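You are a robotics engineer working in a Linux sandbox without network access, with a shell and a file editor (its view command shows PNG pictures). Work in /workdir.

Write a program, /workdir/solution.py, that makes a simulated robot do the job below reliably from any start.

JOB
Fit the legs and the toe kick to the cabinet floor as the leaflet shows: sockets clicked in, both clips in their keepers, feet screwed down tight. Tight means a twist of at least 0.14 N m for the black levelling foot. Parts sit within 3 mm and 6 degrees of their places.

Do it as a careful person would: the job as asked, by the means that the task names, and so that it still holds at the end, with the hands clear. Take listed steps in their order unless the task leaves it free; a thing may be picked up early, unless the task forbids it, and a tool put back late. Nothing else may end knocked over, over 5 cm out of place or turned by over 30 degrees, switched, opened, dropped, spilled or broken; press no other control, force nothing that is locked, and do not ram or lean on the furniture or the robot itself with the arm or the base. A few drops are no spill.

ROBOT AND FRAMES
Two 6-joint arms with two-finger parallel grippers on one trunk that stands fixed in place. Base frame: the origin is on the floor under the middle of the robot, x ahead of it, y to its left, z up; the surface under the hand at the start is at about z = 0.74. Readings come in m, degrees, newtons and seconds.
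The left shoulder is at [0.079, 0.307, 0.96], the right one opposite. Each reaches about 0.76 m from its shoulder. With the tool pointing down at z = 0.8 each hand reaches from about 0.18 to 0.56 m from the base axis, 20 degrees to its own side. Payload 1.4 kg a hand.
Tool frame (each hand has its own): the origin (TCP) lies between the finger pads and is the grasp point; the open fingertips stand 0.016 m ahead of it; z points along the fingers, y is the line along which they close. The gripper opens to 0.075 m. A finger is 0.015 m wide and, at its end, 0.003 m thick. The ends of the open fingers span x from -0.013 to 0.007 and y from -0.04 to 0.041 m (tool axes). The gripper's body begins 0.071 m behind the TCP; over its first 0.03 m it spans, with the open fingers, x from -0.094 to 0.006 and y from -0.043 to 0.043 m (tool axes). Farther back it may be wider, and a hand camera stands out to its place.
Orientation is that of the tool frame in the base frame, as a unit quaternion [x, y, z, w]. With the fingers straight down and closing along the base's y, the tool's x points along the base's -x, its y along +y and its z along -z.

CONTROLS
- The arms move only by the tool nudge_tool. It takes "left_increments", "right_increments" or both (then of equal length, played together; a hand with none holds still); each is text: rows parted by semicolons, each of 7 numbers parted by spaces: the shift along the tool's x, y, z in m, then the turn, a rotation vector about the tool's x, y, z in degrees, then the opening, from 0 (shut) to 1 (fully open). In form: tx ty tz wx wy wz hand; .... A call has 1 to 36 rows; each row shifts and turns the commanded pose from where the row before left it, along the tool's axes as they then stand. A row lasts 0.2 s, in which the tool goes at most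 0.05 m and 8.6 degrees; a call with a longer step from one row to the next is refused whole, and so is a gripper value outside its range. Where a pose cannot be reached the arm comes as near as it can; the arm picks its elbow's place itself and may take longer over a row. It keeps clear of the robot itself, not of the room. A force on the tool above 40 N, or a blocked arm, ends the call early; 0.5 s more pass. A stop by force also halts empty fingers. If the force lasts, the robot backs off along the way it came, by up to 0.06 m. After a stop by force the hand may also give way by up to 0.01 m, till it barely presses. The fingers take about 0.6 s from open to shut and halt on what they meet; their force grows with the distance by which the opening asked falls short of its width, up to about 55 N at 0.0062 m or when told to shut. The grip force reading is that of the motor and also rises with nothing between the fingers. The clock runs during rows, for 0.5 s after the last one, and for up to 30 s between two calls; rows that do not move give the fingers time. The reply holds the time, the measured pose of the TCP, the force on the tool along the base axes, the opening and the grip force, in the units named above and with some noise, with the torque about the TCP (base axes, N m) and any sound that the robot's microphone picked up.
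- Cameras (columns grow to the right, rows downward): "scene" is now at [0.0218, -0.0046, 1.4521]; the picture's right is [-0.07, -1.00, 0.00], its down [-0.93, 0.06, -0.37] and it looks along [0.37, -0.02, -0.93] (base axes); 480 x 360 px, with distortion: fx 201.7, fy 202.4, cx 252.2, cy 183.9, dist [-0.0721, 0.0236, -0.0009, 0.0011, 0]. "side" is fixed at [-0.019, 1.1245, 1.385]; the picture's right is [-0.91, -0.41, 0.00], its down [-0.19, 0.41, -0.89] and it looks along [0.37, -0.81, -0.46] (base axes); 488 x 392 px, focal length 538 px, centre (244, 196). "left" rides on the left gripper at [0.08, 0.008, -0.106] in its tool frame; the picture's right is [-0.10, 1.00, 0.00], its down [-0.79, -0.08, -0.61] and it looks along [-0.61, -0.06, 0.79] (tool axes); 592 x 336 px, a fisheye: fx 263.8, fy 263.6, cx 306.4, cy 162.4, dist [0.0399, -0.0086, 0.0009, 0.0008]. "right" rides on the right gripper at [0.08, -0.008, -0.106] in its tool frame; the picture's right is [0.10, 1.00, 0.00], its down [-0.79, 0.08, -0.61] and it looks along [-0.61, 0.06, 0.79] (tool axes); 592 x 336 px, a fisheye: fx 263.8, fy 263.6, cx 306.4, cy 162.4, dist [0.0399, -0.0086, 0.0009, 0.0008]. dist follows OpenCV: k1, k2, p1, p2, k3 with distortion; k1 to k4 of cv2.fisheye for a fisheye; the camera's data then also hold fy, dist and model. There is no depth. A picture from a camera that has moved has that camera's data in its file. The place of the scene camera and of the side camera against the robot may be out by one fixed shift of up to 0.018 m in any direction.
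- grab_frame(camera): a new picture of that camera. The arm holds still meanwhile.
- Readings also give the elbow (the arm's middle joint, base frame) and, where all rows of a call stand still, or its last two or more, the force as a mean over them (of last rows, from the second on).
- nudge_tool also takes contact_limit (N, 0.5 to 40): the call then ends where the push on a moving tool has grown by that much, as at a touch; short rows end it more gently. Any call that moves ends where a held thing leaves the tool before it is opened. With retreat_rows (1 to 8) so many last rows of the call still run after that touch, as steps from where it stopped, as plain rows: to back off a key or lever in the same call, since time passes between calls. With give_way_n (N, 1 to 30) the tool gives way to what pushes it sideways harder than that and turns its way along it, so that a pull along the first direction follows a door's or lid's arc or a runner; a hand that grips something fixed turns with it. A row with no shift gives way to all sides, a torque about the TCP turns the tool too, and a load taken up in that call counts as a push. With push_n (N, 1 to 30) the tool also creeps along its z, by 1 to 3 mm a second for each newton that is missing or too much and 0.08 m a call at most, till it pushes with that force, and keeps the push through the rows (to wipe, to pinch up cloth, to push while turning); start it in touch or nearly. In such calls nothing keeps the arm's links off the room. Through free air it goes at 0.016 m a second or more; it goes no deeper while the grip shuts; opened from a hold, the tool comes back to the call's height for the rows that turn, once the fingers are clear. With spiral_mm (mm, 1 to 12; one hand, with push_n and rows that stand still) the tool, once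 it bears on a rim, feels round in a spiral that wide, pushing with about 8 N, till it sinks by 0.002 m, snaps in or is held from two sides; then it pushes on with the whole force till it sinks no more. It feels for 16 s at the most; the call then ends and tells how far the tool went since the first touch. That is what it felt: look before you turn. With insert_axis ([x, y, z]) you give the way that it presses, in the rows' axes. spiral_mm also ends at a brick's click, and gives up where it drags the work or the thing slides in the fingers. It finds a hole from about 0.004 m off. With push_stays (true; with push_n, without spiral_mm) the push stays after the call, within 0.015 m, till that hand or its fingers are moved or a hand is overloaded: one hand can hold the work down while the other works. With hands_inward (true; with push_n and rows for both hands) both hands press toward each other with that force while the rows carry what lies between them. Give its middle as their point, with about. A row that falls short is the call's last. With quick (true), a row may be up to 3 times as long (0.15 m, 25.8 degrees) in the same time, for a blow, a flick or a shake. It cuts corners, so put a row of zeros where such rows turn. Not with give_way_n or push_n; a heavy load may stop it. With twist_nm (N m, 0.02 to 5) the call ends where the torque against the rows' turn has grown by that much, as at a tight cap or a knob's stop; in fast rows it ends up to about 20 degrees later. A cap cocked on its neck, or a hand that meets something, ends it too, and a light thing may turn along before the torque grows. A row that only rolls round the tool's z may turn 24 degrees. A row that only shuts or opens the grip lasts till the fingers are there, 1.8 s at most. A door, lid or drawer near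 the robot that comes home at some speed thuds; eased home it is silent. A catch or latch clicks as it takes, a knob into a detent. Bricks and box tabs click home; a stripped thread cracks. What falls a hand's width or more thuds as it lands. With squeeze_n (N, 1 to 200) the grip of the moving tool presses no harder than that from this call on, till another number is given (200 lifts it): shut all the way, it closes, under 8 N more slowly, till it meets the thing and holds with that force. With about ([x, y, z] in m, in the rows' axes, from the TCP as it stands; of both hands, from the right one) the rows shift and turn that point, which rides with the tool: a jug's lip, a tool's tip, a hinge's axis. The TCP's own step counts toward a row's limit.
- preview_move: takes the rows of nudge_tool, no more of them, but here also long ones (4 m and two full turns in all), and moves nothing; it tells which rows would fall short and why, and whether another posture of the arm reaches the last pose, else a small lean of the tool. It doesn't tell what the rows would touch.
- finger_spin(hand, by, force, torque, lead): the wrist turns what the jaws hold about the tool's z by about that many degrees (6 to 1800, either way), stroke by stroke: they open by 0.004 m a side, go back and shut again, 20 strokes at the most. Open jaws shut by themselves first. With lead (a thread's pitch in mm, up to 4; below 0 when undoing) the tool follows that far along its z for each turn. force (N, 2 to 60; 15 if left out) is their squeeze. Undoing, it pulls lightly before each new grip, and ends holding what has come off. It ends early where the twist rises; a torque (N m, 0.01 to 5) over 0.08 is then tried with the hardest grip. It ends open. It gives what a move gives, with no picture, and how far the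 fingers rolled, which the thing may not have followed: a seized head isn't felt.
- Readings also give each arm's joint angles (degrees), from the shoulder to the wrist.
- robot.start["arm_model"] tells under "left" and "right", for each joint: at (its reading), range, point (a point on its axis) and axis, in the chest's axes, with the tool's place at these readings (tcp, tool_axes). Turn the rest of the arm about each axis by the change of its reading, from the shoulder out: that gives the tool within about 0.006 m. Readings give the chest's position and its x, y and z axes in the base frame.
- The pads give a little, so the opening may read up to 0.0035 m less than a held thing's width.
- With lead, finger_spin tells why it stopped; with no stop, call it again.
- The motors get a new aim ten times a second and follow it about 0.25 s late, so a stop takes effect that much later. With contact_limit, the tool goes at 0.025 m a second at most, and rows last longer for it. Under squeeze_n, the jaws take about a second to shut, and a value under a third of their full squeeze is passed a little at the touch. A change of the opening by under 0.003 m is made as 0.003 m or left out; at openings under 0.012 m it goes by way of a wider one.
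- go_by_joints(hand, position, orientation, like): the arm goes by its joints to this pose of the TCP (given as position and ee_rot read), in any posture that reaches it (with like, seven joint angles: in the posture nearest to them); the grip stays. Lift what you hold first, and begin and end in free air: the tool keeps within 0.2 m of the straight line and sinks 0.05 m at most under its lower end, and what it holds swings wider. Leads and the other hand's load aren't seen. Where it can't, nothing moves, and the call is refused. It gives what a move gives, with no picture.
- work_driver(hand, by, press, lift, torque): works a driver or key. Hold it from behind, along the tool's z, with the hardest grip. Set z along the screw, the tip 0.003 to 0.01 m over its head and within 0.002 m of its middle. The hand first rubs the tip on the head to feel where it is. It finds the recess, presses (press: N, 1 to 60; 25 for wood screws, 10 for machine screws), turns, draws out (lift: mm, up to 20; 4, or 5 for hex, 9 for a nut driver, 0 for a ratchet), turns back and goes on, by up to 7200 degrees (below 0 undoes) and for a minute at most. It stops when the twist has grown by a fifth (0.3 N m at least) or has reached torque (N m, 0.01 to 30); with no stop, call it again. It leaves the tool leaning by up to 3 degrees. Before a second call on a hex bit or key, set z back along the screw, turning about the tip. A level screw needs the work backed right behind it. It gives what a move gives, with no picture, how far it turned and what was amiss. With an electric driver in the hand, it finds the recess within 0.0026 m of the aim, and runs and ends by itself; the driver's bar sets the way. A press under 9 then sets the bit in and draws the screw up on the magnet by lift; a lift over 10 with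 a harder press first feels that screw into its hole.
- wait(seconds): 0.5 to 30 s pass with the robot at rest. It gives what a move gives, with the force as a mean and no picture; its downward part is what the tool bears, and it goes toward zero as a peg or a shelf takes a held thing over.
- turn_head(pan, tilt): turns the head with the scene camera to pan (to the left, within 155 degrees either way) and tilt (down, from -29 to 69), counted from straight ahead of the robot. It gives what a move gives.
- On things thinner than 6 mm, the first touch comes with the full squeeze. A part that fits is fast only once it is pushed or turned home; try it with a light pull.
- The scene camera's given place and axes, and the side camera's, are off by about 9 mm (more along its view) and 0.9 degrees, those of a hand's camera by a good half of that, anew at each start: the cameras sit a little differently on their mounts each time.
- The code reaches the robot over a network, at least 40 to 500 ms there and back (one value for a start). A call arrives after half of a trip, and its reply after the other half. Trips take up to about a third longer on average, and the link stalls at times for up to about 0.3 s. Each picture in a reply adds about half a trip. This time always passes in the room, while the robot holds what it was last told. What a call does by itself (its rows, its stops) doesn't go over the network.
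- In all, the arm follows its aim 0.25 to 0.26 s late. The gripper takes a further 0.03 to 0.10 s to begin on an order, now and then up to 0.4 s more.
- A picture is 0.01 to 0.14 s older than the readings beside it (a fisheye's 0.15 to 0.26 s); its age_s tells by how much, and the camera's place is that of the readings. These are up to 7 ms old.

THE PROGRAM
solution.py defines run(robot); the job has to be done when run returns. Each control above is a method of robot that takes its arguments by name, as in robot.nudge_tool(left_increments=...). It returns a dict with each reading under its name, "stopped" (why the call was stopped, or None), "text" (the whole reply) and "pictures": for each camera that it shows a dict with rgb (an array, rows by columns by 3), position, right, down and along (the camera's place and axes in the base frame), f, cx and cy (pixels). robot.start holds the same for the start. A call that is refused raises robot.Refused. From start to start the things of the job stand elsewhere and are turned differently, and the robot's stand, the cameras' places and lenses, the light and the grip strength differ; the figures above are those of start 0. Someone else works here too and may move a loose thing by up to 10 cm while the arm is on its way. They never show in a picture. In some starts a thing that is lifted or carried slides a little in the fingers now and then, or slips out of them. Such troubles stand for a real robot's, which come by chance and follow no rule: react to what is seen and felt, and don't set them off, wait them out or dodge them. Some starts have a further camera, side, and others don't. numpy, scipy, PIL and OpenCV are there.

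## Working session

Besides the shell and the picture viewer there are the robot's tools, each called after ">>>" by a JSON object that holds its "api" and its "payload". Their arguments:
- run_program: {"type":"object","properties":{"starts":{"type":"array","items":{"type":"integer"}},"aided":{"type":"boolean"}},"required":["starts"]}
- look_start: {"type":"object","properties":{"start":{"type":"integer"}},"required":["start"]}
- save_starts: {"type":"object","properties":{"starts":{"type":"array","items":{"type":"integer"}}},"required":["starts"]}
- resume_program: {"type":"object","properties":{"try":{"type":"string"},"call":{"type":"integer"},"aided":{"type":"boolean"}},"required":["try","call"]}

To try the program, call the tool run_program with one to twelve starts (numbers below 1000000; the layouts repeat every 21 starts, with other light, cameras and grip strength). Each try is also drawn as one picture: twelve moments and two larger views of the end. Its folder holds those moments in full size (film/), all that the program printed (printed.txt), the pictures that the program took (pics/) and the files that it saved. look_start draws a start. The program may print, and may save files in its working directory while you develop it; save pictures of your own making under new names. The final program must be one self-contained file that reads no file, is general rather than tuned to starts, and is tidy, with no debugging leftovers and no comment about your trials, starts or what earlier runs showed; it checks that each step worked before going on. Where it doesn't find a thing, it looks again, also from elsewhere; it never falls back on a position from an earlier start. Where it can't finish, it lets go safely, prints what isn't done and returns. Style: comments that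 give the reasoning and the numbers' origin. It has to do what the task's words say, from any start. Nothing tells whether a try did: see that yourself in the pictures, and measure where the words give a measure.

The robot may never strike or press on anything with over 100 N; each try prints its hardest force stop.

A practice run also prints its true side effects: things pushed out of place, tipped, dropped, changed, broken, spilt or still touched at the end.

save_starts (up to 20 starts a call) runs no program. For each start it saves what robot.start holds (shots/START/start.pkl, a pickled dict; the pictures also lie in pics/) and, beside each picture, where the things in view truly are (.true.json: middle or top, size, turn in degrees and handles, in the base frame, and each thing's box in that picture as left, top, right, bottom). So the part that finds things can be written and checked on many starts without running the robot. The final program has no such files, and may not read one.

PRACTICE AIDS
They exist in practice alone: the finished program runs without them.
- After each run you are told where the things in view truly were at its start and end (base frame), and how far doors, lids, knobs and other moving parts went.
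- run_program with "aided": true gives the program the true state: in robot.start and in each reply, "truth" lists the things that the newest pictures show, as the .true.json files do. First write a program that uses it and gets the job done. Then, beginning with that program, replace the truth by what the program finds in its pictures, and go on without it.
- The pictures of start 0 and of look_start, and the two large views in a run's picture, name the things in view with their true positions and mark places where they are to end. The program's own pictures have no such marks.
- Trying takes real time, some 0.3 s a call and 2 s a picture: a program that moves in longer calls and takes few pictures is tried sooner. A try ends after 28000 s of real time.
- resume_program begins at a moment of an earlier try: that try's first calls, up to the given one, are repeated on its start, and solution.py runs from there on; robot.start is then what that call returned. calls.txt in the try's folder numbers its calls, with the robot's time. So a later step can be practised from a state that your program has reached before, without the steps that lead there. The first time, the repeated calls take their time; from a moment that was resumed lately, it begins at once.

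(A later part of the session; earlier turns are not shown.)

```bash
cd /workdir && cat src/p8_plan.py
```

```text
# ---------------------------------------------------------------------------------- planning

HOVER = 0.05
# By how much the fingers stand wider than the part as they come and go.
GAPE = 0.014
# The cost of keeping none, one, ... all of the clearances from the things around.
CROWDING = np.array([np.inf, 5, 1.6, 0.6, 0.2, 0])
# What has to be free around a panel that is moved.
PANEL_ROOM = Shape([box((-200, 200), (-135, 135), (0, 99), BLACK)], DARK)


class Access:
    """For a part at a pose: what each grasp (columns) costs each arm (rows), and its tool pose."""

    def __init__(self, arms, kind, pose, obstacles, lift=HOVER, bias=Arm.shyness):
        self.pose, self.widths = pose, kind.widths
        tools = pose @ kind.alike[:, None] @ kind.grasps
        lean = 180 - tilt(tools)
        costs = np.full((len(arms),) + lean.shape, np.inf)
        for cost, arm in zip(costs, arms):
            near = np.nonzero(lean < 62)
            q = arm.joints_at(tools[near])
            room = np.minimum(joint_room(q), joint_room(arm.joints_at(shift(lift * UP) @ tools[near])))
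            # The wrist is soft, so a leaning tool presses badly; at the end of a range it
            # cannot correct its place.
            value = (lean[near] / 30) ** 2 + 6 / np.maximum(room, 1) + (q[:, 5] / 200) ** 2
            for width in np.unique(kind.widths):
                k = np.flatnonzero((room > 2) & (kind.widths[near[1]] == width))
                chosen = near[0][k], near[1][k]
                cost[chosen] = value[k] + CROWDING[arm.clearance(tools[chosen], width + GAPE, obstacles)]
            cost += bias(arm, tools)
        self.costs = costs.min(1)
        self.tools = tools[costs.argmin(1), np.arange(len(kind.grasps))]


class Move:
    """One pick and place: the tool's poses at both ends, and where the part is to be."""

    def __init__(self, arms, thing, start, target, costs):
        self.index = np.unravel_index(costs.argmin(), costs.shape)
        self.thing, self.arm, self.cost = thing, arms[self.index[0]], costs[self.index]
        self.pick, self.place, self.target = start.tools[self.index], target.tools[self.index], target.pose
        self.width, self.final = start.widths[self.index[1]], False
        # Fingers that go down beside the board come along their own line, to keep clear of it.
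        self.way_up = -self.pick[:3, 2] / -self.pick[2, 2] if thing.kind is BOARDS else UP
        self.top = carry(start.pose, thing.kind.points)[:, 2].max() - carry(self.pick, FINGER_POINTS)[:, 2].min()
        self.hover = self.raised(max(HOVER, self.top + 0.02))

    def raised(self, height):
        return shift(height * self.way_up) @ self.pick


class Drag(Move):
    """A way to bring nearer a part that no grasp reaches. The fingertips nip its near end or its
    near wall and lift it a little or, with no width between them, hook into it and draw it along."""

    def __init__(self, arm, thing, pick, width, cost, obstacles):
        self.arm, self.thing, self.pick, self.width, self.final = arm, thing, pick, width, False
        points, tip = carry(thing.pose, thing.kind.points), carry(pick, FINGERTIP)
        self.way_up, self.top, lift = UP, points[:, 2].max() - tip[2], 0.025 * (width > 0)
        self.hover = shift(0.035 * UP) @ pick @ shift(-0.03 * UP)
        # A hook enters from above; a wall comes between the fingers as they go along their line.
        self.entry = pick @ shift(-0.018 * UP) if width else self.raised(self.top + 0.006)
        inward = (shoulder(arm.side) - tip) * [1, 1, 0]
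        ways = carry(rot(2, np.arange(-60, 61, 15)), np.outer(np.arange(0.01, 0.145, 0.01), unit(inward)))
        gains = norm(inward) - norm(inward - ways)
        # A part that is taken by a wall tips as far as the fingers lean. So these straighten up
        # as the reach allows, which is by 0.3 degrees a millimetre.
        swing = rot(2, np.degrees(np.arctan2(pick[1, 2], pick[0, 2])))
        swing = swing @ rot(1, np.minimum(300 * gains, 180 - tilt(pick)) * (width < 0.01)) @ inverse(swing)
        tools = shift(tip + ways) @ swing @ shift(-tip) @ pick

        def room(height):
            part = obstacles.level(carry(shift(ways.reshape(-1, 3) + height * UP), points), -0.006)
            poses = shift(height * UP) @ tools.reshape(-1, 4, 4)
            hand = arm.clearance(poses, 1.3 * width, obstacles) * (joint_room(arm.joints_at(poses)) > 0.5)
            return np.minimum(part, hand).reshape(gains.shape)

        gains /= 1 + CROWDING[np.minimum.accumulate(room(lift), 1)] / 4 + CROWDING[room(0)] / 2
        i, k = np.unravel_index(gains.argmax(), gains.shape)
        self.way, self.track = ways[i, k], [pick, *(shift(lift * UP) @ [pick, *tools[i, :k + 1]]), tools[i, k]]
        self.cost = 30 + cost - 60 * gains.max() if gains.max() > 0.015 else np.inf


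def nipped(tool, points):
    """The tool's pose centred on the points that lie between its fingers, their width, and the
    risk that they slip out: the contacts should face each other, with nothing wider just beyond."""
    x, y, z = 1000 * carry(inverse(tool), points).T
    sections = np.array(FINGER_SECTIONS)[::-1]
    back, front = (np.interp(z, sections[:, 0], sections[:, k]) for k in (1, 2))
    held, beyond = ((z < 13.5 + more) & (x > back - more) & (x < front + more) for more in (-1, 5))
    if held.sum() < 6 or not 15 < np.ptp(y[held]) < 55:
        return tool, 0, np.inf
    low, high = y[held].min(), y[held].max()
    one, other = (np.c_[x, z][held & (np.abs(y - side) < 1)] for side in (low, high))
    skew = cKDTree(one).query(other)[0].min() / (high - low)
    flare, depth = np.ptp(y[beyond]) - (high - low), 13.5 - z[held].min()
    risk = 8 * skew + flare + 12 / depth if skew < 0.35 and flare < 3.5 else np.inf
    return tool @ shift(mm(0, (low + high) / 2, 0)), (high - low) / 1000, risk


class Planner(Survey):
    # Poses through which the panel is about to be moved.
    panel_track = ()
    # The move that is being prepared, and what it costs to give it up.
    intent = None

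    def seats(self, kind):
        """Poses of the fitted parts in the panel's frame."""
        if kind is BOARDS:
            return [shift(mm(0, -99.8, 0))]
        height = {SOCKETS: 0, LEGS: 6, CLIPS: 22, FEET: 84 - 14.6}[kind]
        return [shift(mm(x, y, height)) for x, y in SOCKET_PLACES[-kind.count:]]

    def spots(self, thing, heights):
        """Free, level places where a part can be put down to be taken in another way: upright or,
        as the hand may not be able to right it in one go, overturned no farther than it is."""
        kind, found = thing.kind, []
        rests = [R for R, _ in kind.poses(15 if kind is BOARDS else 45)
                 if not 1 < tilt(R) < 85 and tilt(R) < tilt(thing.pose) + 15]
        floor = np.where(self.mat, heights, 9).astype(np.float32)
        for seat in self.seats(SOCKETS):
            stamp(floor, Shape([box((-50, 50), (-40, 40), (0, 99), BLACK)], DARK), self.panel @ seat)
        stamp(floor, BOARD, self.panel @ self.seats(BOARDS)[0])
        for pose in self.panel_track:
            stamp(floor, PANEL_ROOM, pose)
        points = grid((200, 640), (-480, 480), (0, 0), 20)
        for R in rests:
            outline, taken = carry(R, kind.points)[::3], []
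            around = np.vstack([outline + step for step in grid((-14, 14), (-14, 14), (0, 0), 14)])
            under = floor[cells(points[:, None] + around)]
            # The middle of the table first, as both hands reach it.
            for k in sorted(np.flatnonzero(np.ptp(under, axis=1) < 0.002),
                            key=lambda k: norm(points[k] - [0.38, 0, 0])):
                if under[k].max() < self.support(points[k]) + 0.002 and len(taken) < 14 \
                        and all(norm(points[k] - p) > 0.085 for p in taken):
                    taken.append(points[k])
                    found.append(shift(points[k] + self.support(points[k]) * UP) @ R)
        return found

    def heights_when_fitted(self, thing):
        """The heights around a loose part by the time at which it will be wanted."""
        heights = self.heights([thing])
        for kind in LEAFLET_ORDER[:LEAFLET_ORDER.index(thing.kind) + 1]:
            for seat in self.seats(kind) if kind is not BOARDS or thing.kind is not BOARDS else ():
                stamp(heights, kind.shape, self.panel @ seat)
        return heights

    def access(self, thing, heights=None):
        """The grasps of a loose part where it lies."""
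        obstacles = Obstacles(self.heights([thing]) if heights is None else heights)
        return Access(self.arms.values(), thing.kind, thing.pose, obstacles, bias=self.reluctance)

    def reluctance(self, arm, tools):
        """A hand on its way to a part keeps to its plan unless another is far better."""
        if self.intent is None:
            return arm.shyness(tools)
        move, loyalty = self.intent
        change = 10 * norm((tools - move.pick)[..., :3, 3]) + norm((tools - move.pick)[..., :3, :3]).max(-1)
        return arm.shyness(tools) + loyalty * np.minimum(change + (arm is not move.arm), 1)

    def plan_aside(self, thing):
        """The cheapest move of a part, loose or held, to some free spot near it."""
        arm, heights = thing.holder, self.heights([thing])
        arms = [arm] if arm else list(self.arms.values())
        kind = thing.kind.held_as(thing.X, arm.load_width) if arm else thing.kind
        start, obstacles, moves = None if arm else self.access(thing), Obstacles(self.heights_when_fitted(thing)), []
        # The long board may have no other room than that from which it was taken.
        for X in self.spots(thing, heights) + ([arm.load_from] if arm and thing.kind is BOARDS else []):
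            stage = Access(arms, kind, X, obstacles)
            effort = 5 * norm(X[:3, 3] - thing.middle) + (norm(stage.tools - arm.pose).max(-1) if arm else start.costs)
            moves.append(Move(arms, thing, start or stage, stage, stage.costs + kind.costs + effort))
        return self.cheapest(moves, [] if arm else [thing], f"there is no way to put the {kind.name} aside")

    def lies_on(self, thing, kind, seat):
        """Whether a thing lies on a part's seat (base frame) or within a finger's breadth of it."""
        points = carry(thing.pose, thing.kind.points)
        points = points[points[:, 2] > self.panel[2, 3] + 0.005]
        return cKDTree(carry(seat, kind.points)[:, :2]).query(points[:, :2])[0].min(initial=1) < 0.015

    def goal(self, kind, seat, heights):
        """The grasps at a seat, and what each costs for the fitting itself."""
        goal = Access(self.arms.values(), kind, seat, Obstacles(heights), kind.stroke + 0.025)
        # Beyond 30 degrees of lean the wrist gives way so much under a push that parts jam.
        return goal, (2 * goal.costs + np.maximum(150 - tilt(goal.tools), 0) / 2 + kind.blindness
                      + np.where(kind.costs > 1, np.inf, kind.costs))

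    def panel_way(self):
        """The shift of the panel, if any is needed, that brings the toe kick's place within reach."""
        def cost(nearer):
            return self.goal(BOARDS, shift([-nearer, 0, 0]) @ self.panel @ self.seats(BOARDS)[0], self.fixed)[1].min()

        def rubbing(way):
            track = carry(shift(np.outer((0.3, 0.6, 1), way)) @ self.panel, grid((-195, 195), (-120, 120), (0, 0), 5))
            return (self.fixed[cells(track)] > TABLE + 0.005).sum() + 500 * abs(way[1])

        # These costs stand for some 25 and 15 degrees of lean. The soft arms pull 12 mm short.
        if cost(0) < 4.5:
            return None
        nearer = 0.012 + next((d for d in np.arange(0.01, 0.13, 0.01) if cost(d) < 3.3), 0.13)
        return min((np.array([-nearer, y, 0]) for y in np.arange(-0.03, 0.031, 0.005)), key=rubbing)

    def plan(self, kind, seat):
        """The first move of the cheapest way to bring one of the loose parts to its seat."""
        arms = list(self.arms.values())
        # A part of this kind that lies on the seat has to be the one, or it would be in the way.
        things = [thing for thing in self.loose(kind) if self.lies_on(thing, kind, seat)] or self.loose(kind)
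        if not things:
            raise Trouble(f"no {kind.name} is to be found")
        goal, to_go = self.goal(kind, seat, self.heights(things if len(things) == 1 else ()))
        if not np.isfinite(to_go).any():
            raise Trouble(f"no hand reaches the seat of the {kind.name}")
        starts, moves = {}, []
        for thing in things:
            start = starts[thing] = self.access(thing)
            moves.append(Move(arms, thing, start, goal, start.costs + to_go))
            moves[-1].final = True
        if moves and min(move.cost for move in moves) < to_go.min() + 5:
            return min(moves, key=lambda move: move.cost)

        # Putting a part down on the way costs 4; three times is the most that is planned for.
        for thing, start in starts.items():
            if not np.isfinite(start.costs).any():
                continue
            heights = self.heights([thing])
            obstacles = Obstacles(heights)
            stages = [Access(arms, kind, X, obstacles) for X in self.spots(thing, heights)]
            onward = to_go
            for _ in range(3):
                values = [stage.costs + kind.costs + 4 + (stage.costs + onward).min() for stage in stages]
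                onward = np.min([to_go, *values], 0)
            moves += [Move(arms, thing, start, stage, start.costs + value) for stage, value in zip(stages, values)]
            if min(move.cost for move in moves) < to_go.min() + 10:
                break
        return self.cheapest(moves, things, f"no {kind.name} can be taken")

    def cheapest(self, moves, things, complaint):
        """The cheapest of the moves or, if none can be made, of the ways to drag one of the things."""
        best = min(moves, key=lambda move: move.cost, default=None)
        if best is None or np.isinf(best.cost):
            best = min((d for thing in things for d in self.drags(thing)), key=lambda d: d.cost, default=None)
        if best is None or np.isinf(best.cost):
            raise Trouble(complaint)
        return best

    def drags(self, thing):
        """The most promising ways to drag a small part that lies far out."""
        arm = min(self.arms.values(), key=lambda arm: norm(thing.middle - shoulder(arm.side)))
        x, y, _ = thing.middle - shoulder(arm.side)
        if np.hypot(x, y) < 0.6 or thing.kind is BOARDS:
            return []
        points = carry(thing.pose, np.vstack([run[0] for solid in thing.kind.shape.solids
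                                              for run in solid.edges(UP, 0.0015)]))
        floor, holds, obstacles = points[:, 2].min(), [], Obstacles(self.heights([thing]))
        for heading, lean in itertools.product(np.degrees(np.arctan2(y, x)) + np.arange(-24, 25, 8), range(32, 69, 3)):
            # A nip that fails shoots the part farther out, so a wall is the better hold. A hook
            # would overturn the light clip. On its side the hand reaches 2 cm farther.
            on_side = hand_pose(0 * UP, heading, lean) @ rot(2, [90, -90]) @ shift(-FINGERTIP)
            if thing.kind is SOCKETS and tilt(thing.pose) < 45:
                holds += [(shift(carry(thing.pose, mm(0, 0, 22)) - 0.008 * UP) @ M, 0, lean / 6) for M in on_side]
                continue
            if thing.kind is CLIPS and abs(thing.pose[2, 2]) > 0.9:
                rim = carry(shift([*thing.pose[:2, 3], floor]) @ rot(2, heading), mm(-19, 0, 20))
                holds += [(shift(rim) @ M @ shift(mm(0, 0, 14)), 0.004, lean / 6) for M in on_side]
                continue
            for roll, height in itertools.product(range(-60, 61, 15), np.arange(0.008, 0.033, 0.004)):
                tips = carry(shift([*thing.middle[:2], floor + height]) @ rot(2, heading), grid((8, -34), (0, 0), (0, 0), 2))
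                tools = hand_pose(tips, heading, lean) @ rot(2, roll) @ shift(-FINGERTIP)
                # As far in as the arm reaches.
                holds += [nipped(tool, points) for tool in tools[joint_room(arm.joints_at(tools)) > 1][:1]]
        rated = []
        for tool, width, risk in holds:
            room = joint_room(arm.joints_at(tool)) if np.isfinite(risk) else 0
            if room > 0.5:
                risk += 2 / room + CROWDING[arm.clearance(tool[None], width + GAPE, obstacles)[0]]
                rated += [(tool, width, risk + self.reluctance(arm, tool))] * bool(np.isfinite(risk))
        return [Drag(arm, thing, *hold, obstacles) for hold in sorted(rated, key=lambda hold: hold[2])[:12]]
```

```bash
cd /workdir && sed -n 1,350p src/p9_job.py
```

```text
# ---------------------------------------------------------------------------------- handling

class Handler(Planner):
    """Taking, carrying and putting down."""

    def approach(self, plan):
        """Hover, look and plan anew, until a picture from right above bears the plan out.
        If something hides the part from there, a picture from the side has to do."""
        above, proofs = None, []
        for loyalty in (1, 2, 3, 5, 8, 8, 8, 8):
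            move = plan()
            self.intent, thing = (move, loyalty), move.thing
            distance, angle = gap(move.arm.pose, move.hover)
            count = len(self.loose(thing.kind))
            if above is None or distance > 0.02 or angle > 20:
                move.arm.travel(move.hover, FULL_OPENING)
                above = self.picture(move.arm.name)
                self.see_panel(above)
                self.review(above, thing)
            elif thing.seen_in in (above.number, *proofs):
                self.intent = None
                return move
            else:
                above = None
                for view in self.views(thing.middle, 0.12, thing, count=1):
                    self.review(view, thing)
                    proofs.append(view.number)
            if len(self.loose(thing.kind)) < count and thing.kind in self.missing():
                self.last_loss = thing.middle
                raise Trouble(f"a {thing.kind.name} is no longer where it was")
        raise Trouble(f"no good view of a {thing.kind.name}")

    def close_on(self, move):
        """Go down from the hover and shut the fingers. By how much the tool missed its pose."""
        arm, thing, obstacles = move.arm, move.thing, Obstacles(self.heights([move.thing]))
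        # As wide as the things around allow; the robot judges its way by the present opening.
        openings = np.minimum(move.width + GAPE * np.array([2.5, 2, 1.5, 1]), FULL_OPENING)
        opening = max(openings, key=lambda w: min(3, arm.clearance(move.pick[None], w, obstacles)[0]))
        arm.send([], opening, rest=2)
        # The tool rests up to a centimetre off its aim, so it settles before the tips pass the top.
        arm.settle(move.raised(move.top + 0.006), within=0.002, degrees=2, tries=3)
        # Fingers that stop too wide have caught a socket's plate or a holder, and try higher up.
        for height in (0, 0.003):
            arm.settle(move.raised(height), within=0.0015, degrees=1.5, tries=4)
            missed = untwist(inverse(move.pick) @ arm.pose)
            if norm(missed[:3]) > 0.007:
                raise Trouble(f"the fingers do not get down to the {thing.kind.name}")
            stopped = arm.send([], 0, rest=2, squeeze_n=200)["stopped"]
            excess = arm.width - move.width + 0.0015
            if abs(excess) < 0.005 and not stopped:
                return missed
            if excess < 0 or height:
                raise Trouble(f"the fingers closed to {arm.width:.3f} m on the {thing.kind.name}")
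            arm.send([], opening, rest=3)

    def grasp(self, move, lift=HOVER):
        arm, thing, missed = move.arm, move.thing, self.close_on(move)
        arm.load_from = thing.pose
        # The pads centre the part and square it up, but leave it free to turn about their line.
        thing.holder, thing.X = arm, inverse(move.pick @ twist(missed * [1, 0, 1, 0, 1, 0])) @ thing.pose
        arm.load_width, arm.load_as_taken = move.width, thing.X
        thing.cov = spread_in(spread((1.5, 0.7, 1.5), (1.5, 2, 3)), shift(-PAD) @ thing.X)
        if thing.kind is BOARDS:
            # From within its own plane the camera cannot tell the board's height and slope.
            thing.cov = spread_in(spread((0.5, 0.7, 0.5), (0.7, 0.2, 2)), shift(-PAD) @ thing.X)
        arm.follow([shift(h * lift * UP) @ arm.pose for h in (0.2, 0.5, 1)], rest=0)

    def watch(self, thing, view):
        """Measure panel and held part in one picture; the part may have slid in the fingers."""
        panel_seen = self.see_panel(view)
        slacks = [spread(0.2, 0.15), spread((0.2, 1, 0.2), (3, 0.2, 3))] if thing.kind is BOARDS else \
            [spread((0.5, 0.3, 0.5), (0.5, 1, 0.5)), spread((4, 1, 4), (3, 12, 3))]
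        if not self.see(view, thing, *(spread_in(slack, shift(-PAD) @ thing.X) for slack in slacks)):
            raise Trouble(f"the {thing.kind.name} is not in the fingers as it should be")
        return panel_seen

    def holding_at(self, thing, target):
        """The tool's pose, near its present one, that brings its load to a target."""
        tools = target @ thing.kind.alike @ inverse(thing.X)
        return min(tools, key=lambda M: gap(M, thing.holder.pose)[1])

    def let_go(self, thing, holder):
        arm = thing.holder
        arm.send([], arm.load_width + GAPE, rest=3)
        thing.hand_to(holder)
        thing.cov = thing.cov + spread(1.5, 1.5)
        self.withdraw(arm)

    def withdraw(self, arm):
        """Straight up, or as far up as the arm reaches."""
        arm.send([arm.as_read(shift(h * UP) @ arm.pose) for h in (0.01, 0.025, HOVER)], rest=2)

    def lower(self, thing, most):
        """Go down in small steps until the thing is felt to stand."""
        arm, borne = thing.holder, []
        for _ in range(int(most / 0.002)):
            arm.send([shift(-0.002 * UP) @ arm.aim], rest=2)
            borne.append(arm.force[2])
            # The first step only turns the joints' friction round.
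            if borne[-1] > min(borne[1:], default=np.inf) + (7 if thing.kind is BOARDS else 4):
                return

    def set_down(self, move):
        arm, thing, target, height = move.arm, move.thing, move.target, 0.008
        points, floor = thing.kind.points, self.support(target[:3, 3])
        arm.travel(shift(0.025 * UP) @ move.place)
        view = self.picture(arm.name)
        try:
            self.watch(thing, view)
        except Trouble:
            # How it hangs is not known then, so the feeling for the table starts higher up.
            height = 0.025
        else:
            self.review(view)
            if self.heights()[cells(carry(target, points))].max() > floor + 0.004:
                raise Trouble(f"the place for the {thing.kind.name} is no longer free")
        # The hand makes up for the lean that the part has taken, if it can, but not for its heading.
        righted = twist([0, 0, 0, *np.cross((move.place @ thing.X)[:3, 2], target[:3, 2])])
        for turn in (righted, LEVEL):
            hanging = carry(turn @ move.place @ thing.X, points)
            way = carry(target, points).mean(0) - hanging.mean(0)
            pose = shift([*way[:2], floor + height - hanging[:, 2].min()]) @ turn @ move.place
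            if joint_room(arm.joints_at(pose)) > 0 and gap(pose, move.place)[1] < 15:
                break
        arm.settle(pose, thing.tip, 0.003, 2, tries=2)
        self.lower(thing, height + 0.014)
        if carry(thing.pose, points)[:, 2].min() > floor + height + 0.002:
            self.withdraw(arm)
            raise Trouble(f"something is under the {thing.kind.name}")
        self.let_go(thing, None)

    def draw_nearer(self, drag):
        arm, thing = drag.arm, drag.thing
        if drag.width > 0.01:
            self.close_on(drag)
            arm.anchor(arm.pose)
        else:
            arm.send([], 4.5 * drag.width, rest=2)
            arm.settle(drag.entry, FINGERTIP, 0.0015, 2, tries=4)
            arm.anchor(drag.entry)
            arm.work(FINGERTIP, [(pose, 0 * UP) for pose in between(drag.entry, drag.pick, 3)], rest=2)
            arm.send([], 0, rest=2, squeeze_n=200)
        # A hook bears down a little, or it would ride up over the part's wall.
        arm.work(FINGERTIP, [(pose, -1.5 * UP * (not drag.width)) for pose in drag.track], rest=2)
        # Should the part stay where it is, the next try will be another.
        arm.mishaps.append(drag.pick)
        arm.send([], drag.width + GAPE * (drag.width > 0), rest=3)
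        self.withdraw(arm)
        # It may have tipped or stayed behind, so it is found anew.
        self.things.remove(thing)
        self.last_loss = thing.middle + drag.way
        for view in self.views(self.last_loss, 0.12, count=1):
            self.review(view)

    def put_aside(self, thing):
        """A closer look may replace a thing by a new entry, so it is known by kind and place."""
        def plan():
            if not self.loose(thing.kind):
                raise Trouble(f"the {thing.kind.name} is not there")
            return self.plan_aside(min(self.loose(thing.kind), key=lambda t: norm(t.middle - thing.middle)))

        self.carry_out(self.approach(plan))

    def carry_out(self, move):
        if isinstance(move, Drag):
            return self.draw_nearer(move)
        self.grasp(move)
        if move.final:
            move.arm.travel(shift((move.thing.kind.stroke + 0.025) * UP) @ move.place)
        else:
            self.set_down(move)

    def bring(self, kind, seat):
        """Take a part and carry it over its seat, if need be putting it down on the way."""
        for _ in range(7):
            other = next((thing for thing in self.loose()
                          if thing.kind is not kind and self.lies_on(thing, kind, self.panel @ seat)), None)
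            if other:
                self.put_aside(other)
                continue
            self.search(lambda: [kind] * (not self.loose(kind)))
            move = self.approach(lambda: self.plan(kind, self.panel @ seat))
            self.carry_out(move)
            if move.final:
                return move.thing
        raise Trouble(f"the {kind.name} cannot be brought to its seat")

    def endangered(self, thing):
        """Whether a part is out of reach, or will be once others are fitted, and can be fetched now."""
        if thing.kind not in (LEGS, CLIPS, FEET) or self.access(thing, self.heights_when_fitted(thing)).costs.min() \
                < min(self.access(thing).costs.min() + 3, 99):
            return False
        try:
            return bool(self.plan_aside(thing))
        except Trouble:
            return False

    def gather(self):
        for _ in range(6):
            thing = next(filter(self.endangered, self.loose()), None)
            if thing is None:
                return
            self.put_aside(thing)

    # -- moving the panel

    def draw_panel(self, way):
        """Clear the way, then pull with a hand on each near socket, so that it does not turn."""
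        self.panel_track = shift(np.outer((0, 1), way)) @ self.panel
        room = np.zeros(MAP_SHAPE, np.float32)
        for pose in self.panel_track:
            stamp(room, PANEL_ROOM, pose)
        for _ in self.things[:]:
            thing = next((t for t in self.loose() if room[cells(carry(t.pose, t.kind.points))].any()), None)
            if thing:
                self.put_aside(thing)
        self.panel_track = ()
        sockets = sorted((t for t in self.things if t.kind is SOCKETS and t.done), key=lambda t: t.middle[0])
        for arm in self.arms.values():
            arm.park()
        for arm in self.arms.values():
            socket = max(sockets[:2], key=lambda t: arm.side * t.middle[1])
            access = Access([arm], SOCKETS, socket.pose, Obstacles(self.heights([socket])))
            move = self.cheapest([Move([arm], socket, access, access, access.costs + SOCKETS.costs)], [],
                                 "no hand can pull the panel")
            arm.follow(arm.route(move.hover, FULL_OPENING), FULL_OPENING, rest=2)
            self.see_panel(self.picture(arm.name))
            self.close_on(move)
            arm.anchor(arm.pose)
        holds = {arm: arm.pose for arm in self.arms.values()}
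        # It slides at about 10 N; the hands take turns, 6 mm at a time.
        for share in np.linspace(0, 1, 2 + int(norm(way) / 0.006)):
            for arm, hold in holds.items():
                arm.work(PAD, [(shift(share * way) @ hold, 5 * unit(way))], rest=0)
        moved = np.mean([carry(arm.pose, PAD) - carry(hold, PAD) for arm, hold in holds.items()], 0)
        for arm, hold in holds.items():
            arm.work(PAD, [(shift(moved) @ hold, 0 * UP)])
        for arm in holds:
            arm.send([], FULL_OPENING, rest=3)
            self.withdraw(arm)
        self.panel_moved(moved)

    def push_panel(self, way):
        """Push it away with the flat of the shut fingers, on the middle of its near edge."""
        across = self.panel[:3, 1] * np.sign(self.panel[0, 1])
        edge = self.panel[:3, 3] - 0.124 * unit(way) / (unit(way) @ across) - 0.012 * UP
        poses = hand_pose(edge, np.degrees(np.arctan2(across[1], across[0])) + [90, -90], 0) @ shift(-2 * PAD)
        arm, pose = max(itertools.product(self.arms.values(), poses), key=lambda choice: joint_room(
            choice[0].joints_at(shift(np.outer((0, 1), way)) @ choice[1])).min())
        back = shift(-0.015 * unit(way))
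        arm.travel(shift(HOVER * UP) @ back @ pose, FULL_OPENING)
        self.see_panel(self.picture(arm.name))
        arm.send([], 0, rest=2, squeeze_n=200)
        arm.settle(back @ pose, within=0.002, degrees=2, tries=3)
        arm.anchor(back @ pose)
        arm.work(PAD, [(pose, force * unit(way)) for force in (0, 3, 6)]
                 + [(shift(s * way) @ pose, 9 * unit(way)) for s in np.linspace(0, 1, 2 + int(norm(way) / 0.004))])
        moved = carry(arm.pose, 2 * PAD) - carry(pose, 2 * PAD)
        arm.work(PAD, [(shift(moved) @ M @ pose, 0 * UP) for M in (LEVEL, back)])
        self.withdraw(arm)
        self.panel_moved(moved)

    def panel_moved(self, moved):
        self.calibration.panel = shift(moved * [1, 1, 0]) @ self.calibration.panel
        self.calibration.loosen_panel(6, 2)
        self.inspect_panel()


# ----------------------------------------------------------------------------------- fitting

# Of the foot's thread, from its fall per turn.
PITCH = 0.0025
# N m as read. The joints' friction may make up half of it, which leaves well over 0.14.
TIGHT = 0.45
# The opening in which the fingers pass round the foot's disc.
ROUND_THE_FOOT = 0.064


class Sweep:
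    """The longest clockwise turn about a seat's axis that an arm can make with a grasp."""

    STEP = 7.5

    def __init__(self, arm, seat, grasp, obstacles):
        self.arm, self.seat, self.grasp = arm, seat, grasp
        self.tip = inverse(grasp)[:3, 3]
        headings = -np.arange(0, 720, self.STEP)
        tools = self.pose(headings, 0)
        free = np.minimum(*(joint_room(arm.joints_at(self.pose(headings, h))) for h in (0, 0.04))) > 4
        free[free] = arm.clearance(tools[free], ROUND_THE_FOOT, obstacles) >= 2
        runs = [list(run) for ok, run in itertools.groupby(range(len(free)), free.__getitem__) if ok]
        self.headings = headings[max(runs, key=len, default=[0])]
        # Strokes for the thread's 3.6 turns, and a leaning tool is less exact.
        self.cost = 1300 / (np.ptp(self.headings) + 1) + ((180 - tilt(grasp)) / 25) ** 2 + 2 * arm.parked

    def pose(self, heading, height):
        return shift(height * UP) @ self.arm.scene.panel @ self.seat @ rot(2, heading) @ self.grasp

    def way(self, start, end):
        return np.linspace(start, end, 2 + int(abs(end - start) / self.STEP))

    def reached(self):
        """The heading at which the tool is now."""
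        middle = self.headings.mean()
        return middle + np.degrees(untwist(self.arm.pose @ inverse(self.pose(middle, 0)))[5])


class Fitter(Handler):
    """The leaflet's steps. A seat is a pose in the panel's frame."""

    def line_up(self, thing, target, height, within, degrees=1.0):
        """Bring a held part to a height over a target in the panel's frame."""
        arm = thing.holder
        if not self.watch(thing, self.picture(arm.name)):
            raise Trouble("the panel is not where it was")
        goal = self.holding_at(thing, self.panel @ target)
        slid = norm(carry(thing.X, thing.kind.shape.middle) - carry(arm.load_as_taken, thing.kind.shape.middle))
        if joint_room(arm.joints_at(goal)) < -1.5 or slid > 0.012 or tilt(inverse(arm.load_as_taken) @ thing.X) > 15:
            raise Trouble(f"as the {thing.kind.name} sits in the fingers, it cannot be fitted")
        arm.settle(shift(height * UP) @ goal, thing.tip, within, degrees, tries=5)
        arm.anchor(shift(height * UP) @ goal)
        return goal

    def enter(self, thing, seat, stirs, depth=0.009):
        """Get a part's tip into the mouth of its seat, and to some depth."""
        arm, stroke = thing.holder, thing.kind.stroke
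        self.line_up(thing, seat, stroke + 0.007, 0.002)
        # A camera measures worst along its view, so later tries go a little short and long.
        sight = unit(carry(inverse(self.panel @ seat) @ arm.pose, CAMERA_PLACE) * [1, 1, 0])
        for offset, stir in zip(mm(0, 0, 1.5, -1.5, -1.5, 1.5), itertools.cycle(stirs)):
            goal = self.line_up(thing, seat @ shift(offset * sight), stroke + 0.0025, 0.0008)

            def at(depth):
                return shift((stroke - depth) * UP) @ goal

            # The tip rests on the rim and is pushed sideways all round, under a load that eases
            # and grows again: at some moment it slides, and drops in. Stir is that push in N.
            k = np.arange(28 * (stir > 0))
            down, side = np.interp(k, (0, 17, 27), (7, 2, 7)), np.interp(k, (0, 6, 21, 27), (0.4, 1, 0.9, 0.3)) * stir
            circling = [(at(0), (s * np.cos(a), s * np.sin(a), -f)) for a, s, f in zip(np.radians(60) * k, side, down)]
            arm.work(thing.tip, [(at(0), 0 * UP), (at(0.0015), 0 * UP)] + circling
                     + [(at(depth * share), -3 * UP) for share in (1 / 3, 2 / 3, 1)])
            if arm.height_over(at(depth), thing.tip) < min(0.0045, depth / 2):
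                return goal
            arm.work(thing.tip, [(at(-h), 0 * UP) for h in (0, 0.003, 0.006)])
        raise Trouble(f"the {thing.kind.name} does not find its seat")

    def push_home(self, thing, goal, force):
```

```bash
cd /workdir && sed -n 351,700p src/p9_job.py
```

```text
        """Press ever harder until a snap is heard or the force is reached, then ease off."""
        arm, depth = thing.holder, thing.kind.stroke - 0.009
        moves = [(shift(h * UP) @ goal, -3 * UP) for h in np.linspace(depth, 0, 2 + int(depth / 0.006))]
        reached = 3
        for asked in range(min(force, 18), 55, 6):
            reply = arm.work(thing.tip, moves + [(goal, -f * UP) for f in np.arange(reached, asked + 1, 3)])
            moves, reached = [], asked
            if self.snapped or reply["short"] or arm.force[2] > force:
                break
        arm.work(thing.tip, [(goal, -f * UP) for f in np.linspace(reached, 2, 5)])

    def fit_socket(self, seat):
        socket = self.bring(SOCKETS, seat)
        self.snapped = False
        self.push_home(socket, self.enter(socket, seat, (0, 3.5)), 33)
        if not self.snapped:
            raise Trouble("the socket does not click in")
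        self.let_go(socket, self.calibration)

    def fit_leg(self, seat):
        leg = self.bring(LEGS, seat)
        self.snapped = False
        self.push_home(leg, self.enter(leg, seat, (0,)), 9)
        self.let_go(leg, self.calibration)

    def fit_board(self, seat):
        """Nothing guides the board, so it is put down by sight, measured, and set again until
        its keepers stand under the tongues' places; these have 1.5 mm of play."""
        for _ in range(6):
            board = self.in_seat(BOARDS, seat) or self.place_board(seat)
            self.measure_board(board)
            # Along the board a clip can make up for more by turning, and a fitted one proves it right.
            limits = [[0.0027, 0.003] if self.in_seat(CLIPS, X) else [0.0018, 0.0015] for X in self.seats(CLIPS)]
            if (self.keeper_errors(board, seat) < limits).all():
                return
            board.hand_to(None)
        raise Trouble("the toe kick does not come to stand in its place")

    def keeper_errors(self, board, seat):
        """How far each keeper is from its place, along the board and across it."""
        return np.abs(carry(inverse(self.panel) @ board.pose, KEEPERS) - carry(seat, KEEPERS))[:, :2]

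    def place_board(self, seat):
        near = any(gap(t.pose, self.panel @ seat)[0] < 0.02 and gap(t.pose, self.panel @ seat)[1] < 6
                   for t in self.loose(BOARDS))
        if near:
            # Lifted only a little, it may even have a clip in a keeper.
            move = self.approach(lambda: self.plan(BOARDS, self.panel @ seat))
            self.grasp(move, 0.008)
        board = move.thing if near else self.bring(BOARDS, seat)
        for clip in self.things:
            clip.done &= clip.kind is not CLIPS
        self.line_up(board, seat, 0.005 if near else 0.008, 0.002)
        arm, goal = board.holder, self.line_up(board, seat, 0.005, 0.0012, 0.5)
        self.lower(board, 0.02)
        # Each landing is a millimetre off at random. The motors tell by how much, so the board
        # hops until one is good.
        for _ in range(14):
            if (self.keeper_errors(board, seat) < (0.0012, 0.0007)).all():
                break
            aim = arm.nudged(0.6 * arm.off(goal, board.tip) * [1, 1, 0, 0, 0, 1], board.tip)
            arm.send([shift(0.011 * UP) @ arm.aim, *(shift(h * UP) @ aim for h in mm(11, 11, 7, 3, 0))], rest=2)
        self.let_go(board, self.calibration)
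        return board

    def fit_clip(self, seat):
        """Slide the ring down its leg; if the tongue lands on the keeper's rim, turn a little."""
        board, clip = self.in_seat(BOARDS, self.seats(BOARDS)[0]), self.bring(CLIPS, seat)
        x, y, _ = min(carry(inverse(seat) @ board.X, KEEPERS), key=norm)
        arm, goal = clip.holder, self.enter(clip, seat @ rot(2, np.clip(np.degrees(x / -y), -2, 2)), (2.5,))
        # Only a board that has stayed in its place has the tongue in its keeper.
        board.done = False
        arm.work(clip.tip, [(shift(h * UP) @ goal, -UP) for h in (0.045, 0.035, 0.025, 0.017)], rest=0)
        for turn in (0, 2, -2, 4, -4):
            turned = goal @ clip.X @ rot(2, turn) @ inverse(clip.X)
            arm.work(clip.tip, [(shift(h * UP) @ turned, -f * UP)
                                for h, f in ((0.015, 0), (0.011, 1), (0.008, 1), (0.005, 1), (0.002, 2), (0, 3))], rest=2)
            if arm.height_over(goal, clip.tip) < 0.0042:
                return self.let_go(clip, self.calibration)
            arm.work(clip.tip, [(shift(h * UP) @ turned, 0 * UP) for h in (0.01, 0.016)])
        raise Trouble("the clip's tongue does not go into its keeper")

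    def fit_foot(self, seat):
        """Stand the stud in the leg, where it sinks 5 mm before it meets the thread."""
        foot = self.bring(FEET, seat)
        self.enter(foot, seat, (2.5,), 0.005)
        foot.holder.send([shift(0.001 * UP) @ foot.holder.aim])
        self.let_go(foot, self.calibration)
        foot.X = seat @ shift((FEET.stroke - 0.005) * UP)

    # -- screwing

    def screw_down(self, foot, seat):
        """Turn the foot down stroke by stroke, with the arm and grasp that sweep farthest."""
        obstacles = Obstacles(self.heights([foot]))
        sweep = min((Sweep(arm, seat, grasp, obstacles) for arm in self.arms.values()
                     for grasp in FEET.grasps[(tilt(FEET.grasps) > 125) & (FEET.costs == 0)]), key=lambda sweep: sweep.cost)
        arm, first, height = sweep.arm, sweep.headings[0], (foot.X - seat)[2, 3]
        if len(sweep.headings) < 3:
            raise Trouble("no hand can turn the foot")
        arm.travel(sweep.pose(first, 0.04), FULL_OPENING)
        view = self.picture(arm.name)
        if not self.measure(foot, view) or norm((foot.X - seat)[:2, 3]) > 0.006:
            self.check(foot, seat @ shift(height * UP), 0.006, 12)
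        arm.settle(sweep.pose(first, height + 0.018), sweep.tip, 0.002, 2, tries=2)
        unseen = 360
        for _ in range(int(2400 / np.ptp(sweep.headings))):
            arm.settle(sweep.pose(first, height), sweep.tip, tries=3)
            if unseen > 180:
                # A look now and then tells whether the thread draws the foot down as it should.
                height, unseen = self.foot_height(foot, sweep, height), 0
                arm.settle(sweep.pose(first, height), sweep.tip, tries=2)
            arm.anchor(sweep.pose(first, height))
            tight, now, height = self.stroke(sweep, height)
            if tight:
                height = self.foot_height(foot, sweep, height)
                self.withdraw(arm)
                if height > 0.0025:
                    raise Trouble("the foot jams before it is down")
                return
            arm.work(sweep.tip, [(sweep.pose(p, height), 0 * UP) for p in sweep.way(now, first)])
            unseen += first - now
        raise Trouble("the foot does not come tight")

    def foot_height(self, foot, sweep, expected):
        """How far the foot stands above its seat, seen from between the open fingers."""
        foot.X, foot.cov = sweep.seat @ shift(expected * UP), spread((1.5, 1.5, 0.5), (0.5, 0.5, 0))
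        self.measure(foot, self.picture(sweep.arm.name))
        return max(0, (foot.X - sweep.seat)[2, 3])

    def stroke(self, sweep, height):
        """Grip, turn and open. Whether the foot came tight, and the heading and height reached."""
        arm, first, now = sweep.arm, sweep.headings[0], sweep.headings[0]

        def sunk(heading):
            return max(0, height - (first - heading) / 360 * PITCH)

        def turn(headings, push, **options):
            return arm.work(sweep.tip, [(sweep.pose(p, sunk(p)), -push * UP) for p in headings], **options)

        def tighten():
            """Against the thread's end each further degree adds about 0.1 N m."""
            for more in np.arange(1.5, 14, 1.5):
                turn([now - more], 1, rest=2, squeeze_n=28)
                if arm.torque[2] > TIGHT and arm.send([], rest=3) and arm.torque[2] > TIGHT:
                    return True
            return False

        # The thread ends abruptly. The pads, squeezing 14 N, slip at about 0.5 N m and so spare
        # it; the stop on twist, which friction can also set off, keeps the slipping short.
        # That stop needs the turn in pieces, as it takes its direction from the whole call.
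        arm.send([], 0, rest=2, squeeze_n=14)
        tight, limits, last = False, [0.07, 0.14, 0.25], sweep.headings[-1]
        while limits and now > last and not tight and abs(arm.width - FEET.widths[0]) < 0.005:
            start, now = now, max(now - (120 if sunk(now) > 0.003 else 45), last)
            if turn(sweep.way(start, now), 2, twist_nm=limits[0])["short"] or arm.torque[2] > 0.2:
                now, limits = sweep.reached(), limits[1:]
                tight = tighten()
                now = sweep.reached()
                if not tight:
                    arm.send([], rest=1, squeeze_n=14)
        # The fingers open while they still twist, so that nothing turns the foot back.
        arm.send([], ROUND_THE_FOOT, rest=3)
        return tight, now, sunk(now)

    # -- checking

    def in_seat(self, kind, seat):
        return next((thing for thing in self.things if thing.kind is kind and thing.holder is self.calibration
                     and norm((thing.X - seat)[:2, 3]) < 0.04), None)

    def measure(self, thing, view):
        """Measure a fitted part against the panel."""
        return self.see_panel(view) and self.see(view, thing, spread(1, 1), spread(4, 6), least=0.45)

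    def check(self, thing, seat, within, degrees):
        """See that a part is in its place; if it is not, it counts as loose again."""
        def pictures():
            # The hand that has just let go sees it from above, unless the board is in the way.
            for arm in self.arms.values():
                if norm(arm.pose[:3, 3] - thing.middle) < 0.1 and thing.kind is not CLIPS:
                    yield self.picture(arm.name)
            yield from self.views(thing.middle, 0.09, thing)

        seen = 0
        for view in pictures():
            if self.measure(thing, view):
                X = min(inverse(seat) @ thing.X @ thing.kind.alike, key=lambda X: gap(X, LEVEL)[1])
                angle = tilt(X) if thing.kind in (LEGS, FEET) else gap(X, LEVEL)[1]
                # Seen from above, a height is only half as sure as a place.
                off = (carry(X, thing.kind.shape.middle) - thing.kind.shape.middle) * [1, 1, 0.6]
                if norm(off) < within and angle < degrees:
                    return
                seen += 1
        thing.hand_to(None)
        if not seen:
            self.things.remove(thing)
        raise Trouble(f"the {thing.kind.name} is not in its place")

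    def measure_board(self, board):
        """Look across both ends of the board; only they and the keepers show a slide along it."""
        slides = shift(grid((-15, 15), (0, 0), (0, 0), 1.5))
        board.cov = board.cov + spread((4, 1, 0), (0, 0, 0.3))
        for end in carry(self.panel, mm((-150, -85, 30), (150, -85, 30))):
            if not any(self.see_standing(view, board, slides)
                       for view in self.views(end, 0.1, count=2, facing=self.panel[:3, 1])):
                self.things.remove(board)
                raise Trouble("the toe kick is not where it was put")


# --------------------------------------------------------------------------------------- job

class Job(Fitter):
    def open_steps(self):
        """The seats whose part is not yet fitted and checked, in the leaflet's order. Far seats
        come first, as the hand has to lean over the near ones to reach them."""
        return [(kind, seat) for kind in LEAFLET_ORDER
                for seat in sorted(self.seats(kind), key=lambda X: -(self.panel @ X)[0, 3])
                if not getattr(self.in_seat(kind, seat), "done", False)]

    def prepare(self):
        self.inspect()
        self.search(self.missing)
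        self.gather()

    def make_reachable(self):
        """Fingers can only hold the toe kick upright, and so they reach less far than for the rest."""
        for _ in range(3):
            way = self.panel_way()
            if way is None:
                return
            self.draw_panel(way)

    def restore_panel(self):
        """Put the panel back; it stops 15 mm short, as the leaflet may stand right behind."""
        for _ in range(3):
            way = (self.panel_start - self.panel)[:3, 3] * [1, 1, 0]
            if way[0] < 0.03:
                return
            self.push_panel(way - 0.015 * unit(way))
        raise Trouble("the panel does not go back to its place")

    def step(self, kind, seat):
        # The panel lies loose and creeps a little under each push.
        self.calibration.loosen_panel(0.5, 0.1)
        if kind is LEGS and not any(thing.kind is LEGS and thing.done for thing in self.things):
            self.make_reachable()
        if kind is BOARDS or self.in_seat(kind, seat) is None:
            {SOCKETS: self.fit_socket, LEGS: self.fit_leg, BOARDS: self.fit_board,
             CLIPS: self.fit_clip, FEET: self.fit_foot}[kind](seat)
        thing = self.in_seat(kind, seat)
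        if kind is FEET:
            self.screw_down(thing, seat)
        elif kind is not BOARDS:
            # The job allows 3 mm and 6 degrees. A socket that has clicked can be nowhere else.
            self.check(thing, seat, *((0.005, 8) if kind is SOCKETS else (0.0027, 5.5)))
        if kind not in (BOARDS, CLIPS):
            thing.X = seat
        thing.done = True

    def recover(self):
        """Open empty hands before they move, and take stock before a held part is put down."""
        for arm in self.arms.values():
            if arm.load is None and not arm.opening:
                arm.send([], max(arm.width + GAPE, 0.04), rest=3)
        # With the long board a hand cannot get out of the head's view.
        if all(thing.holder not in self.arms.values() for thing in self.things if thing.kind is BOARDS):
            self.look_round()
        for arm in self.arms.values():
            if arm.load:
                self.set_down(self.plan_aside(arm.load))

    def attempt(self, action, *arguments):
        """Whether an action goes through. Whatever stops it, the hands must stay in control."""
        try:
            action(*arguments)
            return True
        except Exception as trouble:
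            self.note(trouble)
            return False

    def note(self, trouble):
        print(f"Setback: {trouble}.")
        self.intent = None
        for arm in self.arms.values():
            if not arm.parked:
                arm.mishaps.append(arm.pose)

    def work(self):
        """Go on with the first open step; after a mishap take stock and try again."""
        self.panel_start = self.panel
        setbacks, fewest, in_order = 0, np.inf, self.attempt(self.prepare)
        while self.open_steps() and setbacks < 10:
            setbacks += 1
            if len(self.open_steps()) < fewest:
                setbacks, fewest = 0, len(self.open_steps())
                for arm in self.arms.values():
                    arm.mishaps.clear()
            in_order = (in_order or self.attempt(self.recover)) and self.attempt(self.step, *self.open_steps()[0])
        if not self.open_steps() and not any(self.attempt(self.restore_panel) for _ in range(2)):
            print("Not done: the panel lies nearer to the robot than it did.")

    def clear_away(self, arm):
        """What is still held is stood on whatever lies under it, never dropped."""
        if arm.load:
            self.lower(arm.load, 0.3)
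            self.let_go(arm.load, None)
        elif not arm.parked:
            arm.send([], max(arm.width, arm.opening, 0.064), rest=3)
            arm.send([shift(0.03 * UP) @ arm.read_pose])
        arm.park()

    def finish(self):
        if any(arm.load for arm in self.arms.values()):
            self.attempt(self.recover)
        for arm in self.arms.values():
            if not any(self.attempt(self.clear_away, arm) for _ in range(3)):
                print(f"Not done: the {arm.name} hand is not back at the robot's side.")
        for kind, seat in self.open_steps():
            print(f"Not done: the {kind.name} at {np.round(seat[:2, 3], 3)} m from the panel's middle.")


def run(robot):
    job = Job(robot)
    # What the head does not make out straight ahead, it may when turned.
    if not any(job.attempt(job.begin, pan) for pan in (0, 15, -15)):
        print("Not done: anything, as the table could not be made out.")
        return
    job.work()
    job.finish()
```

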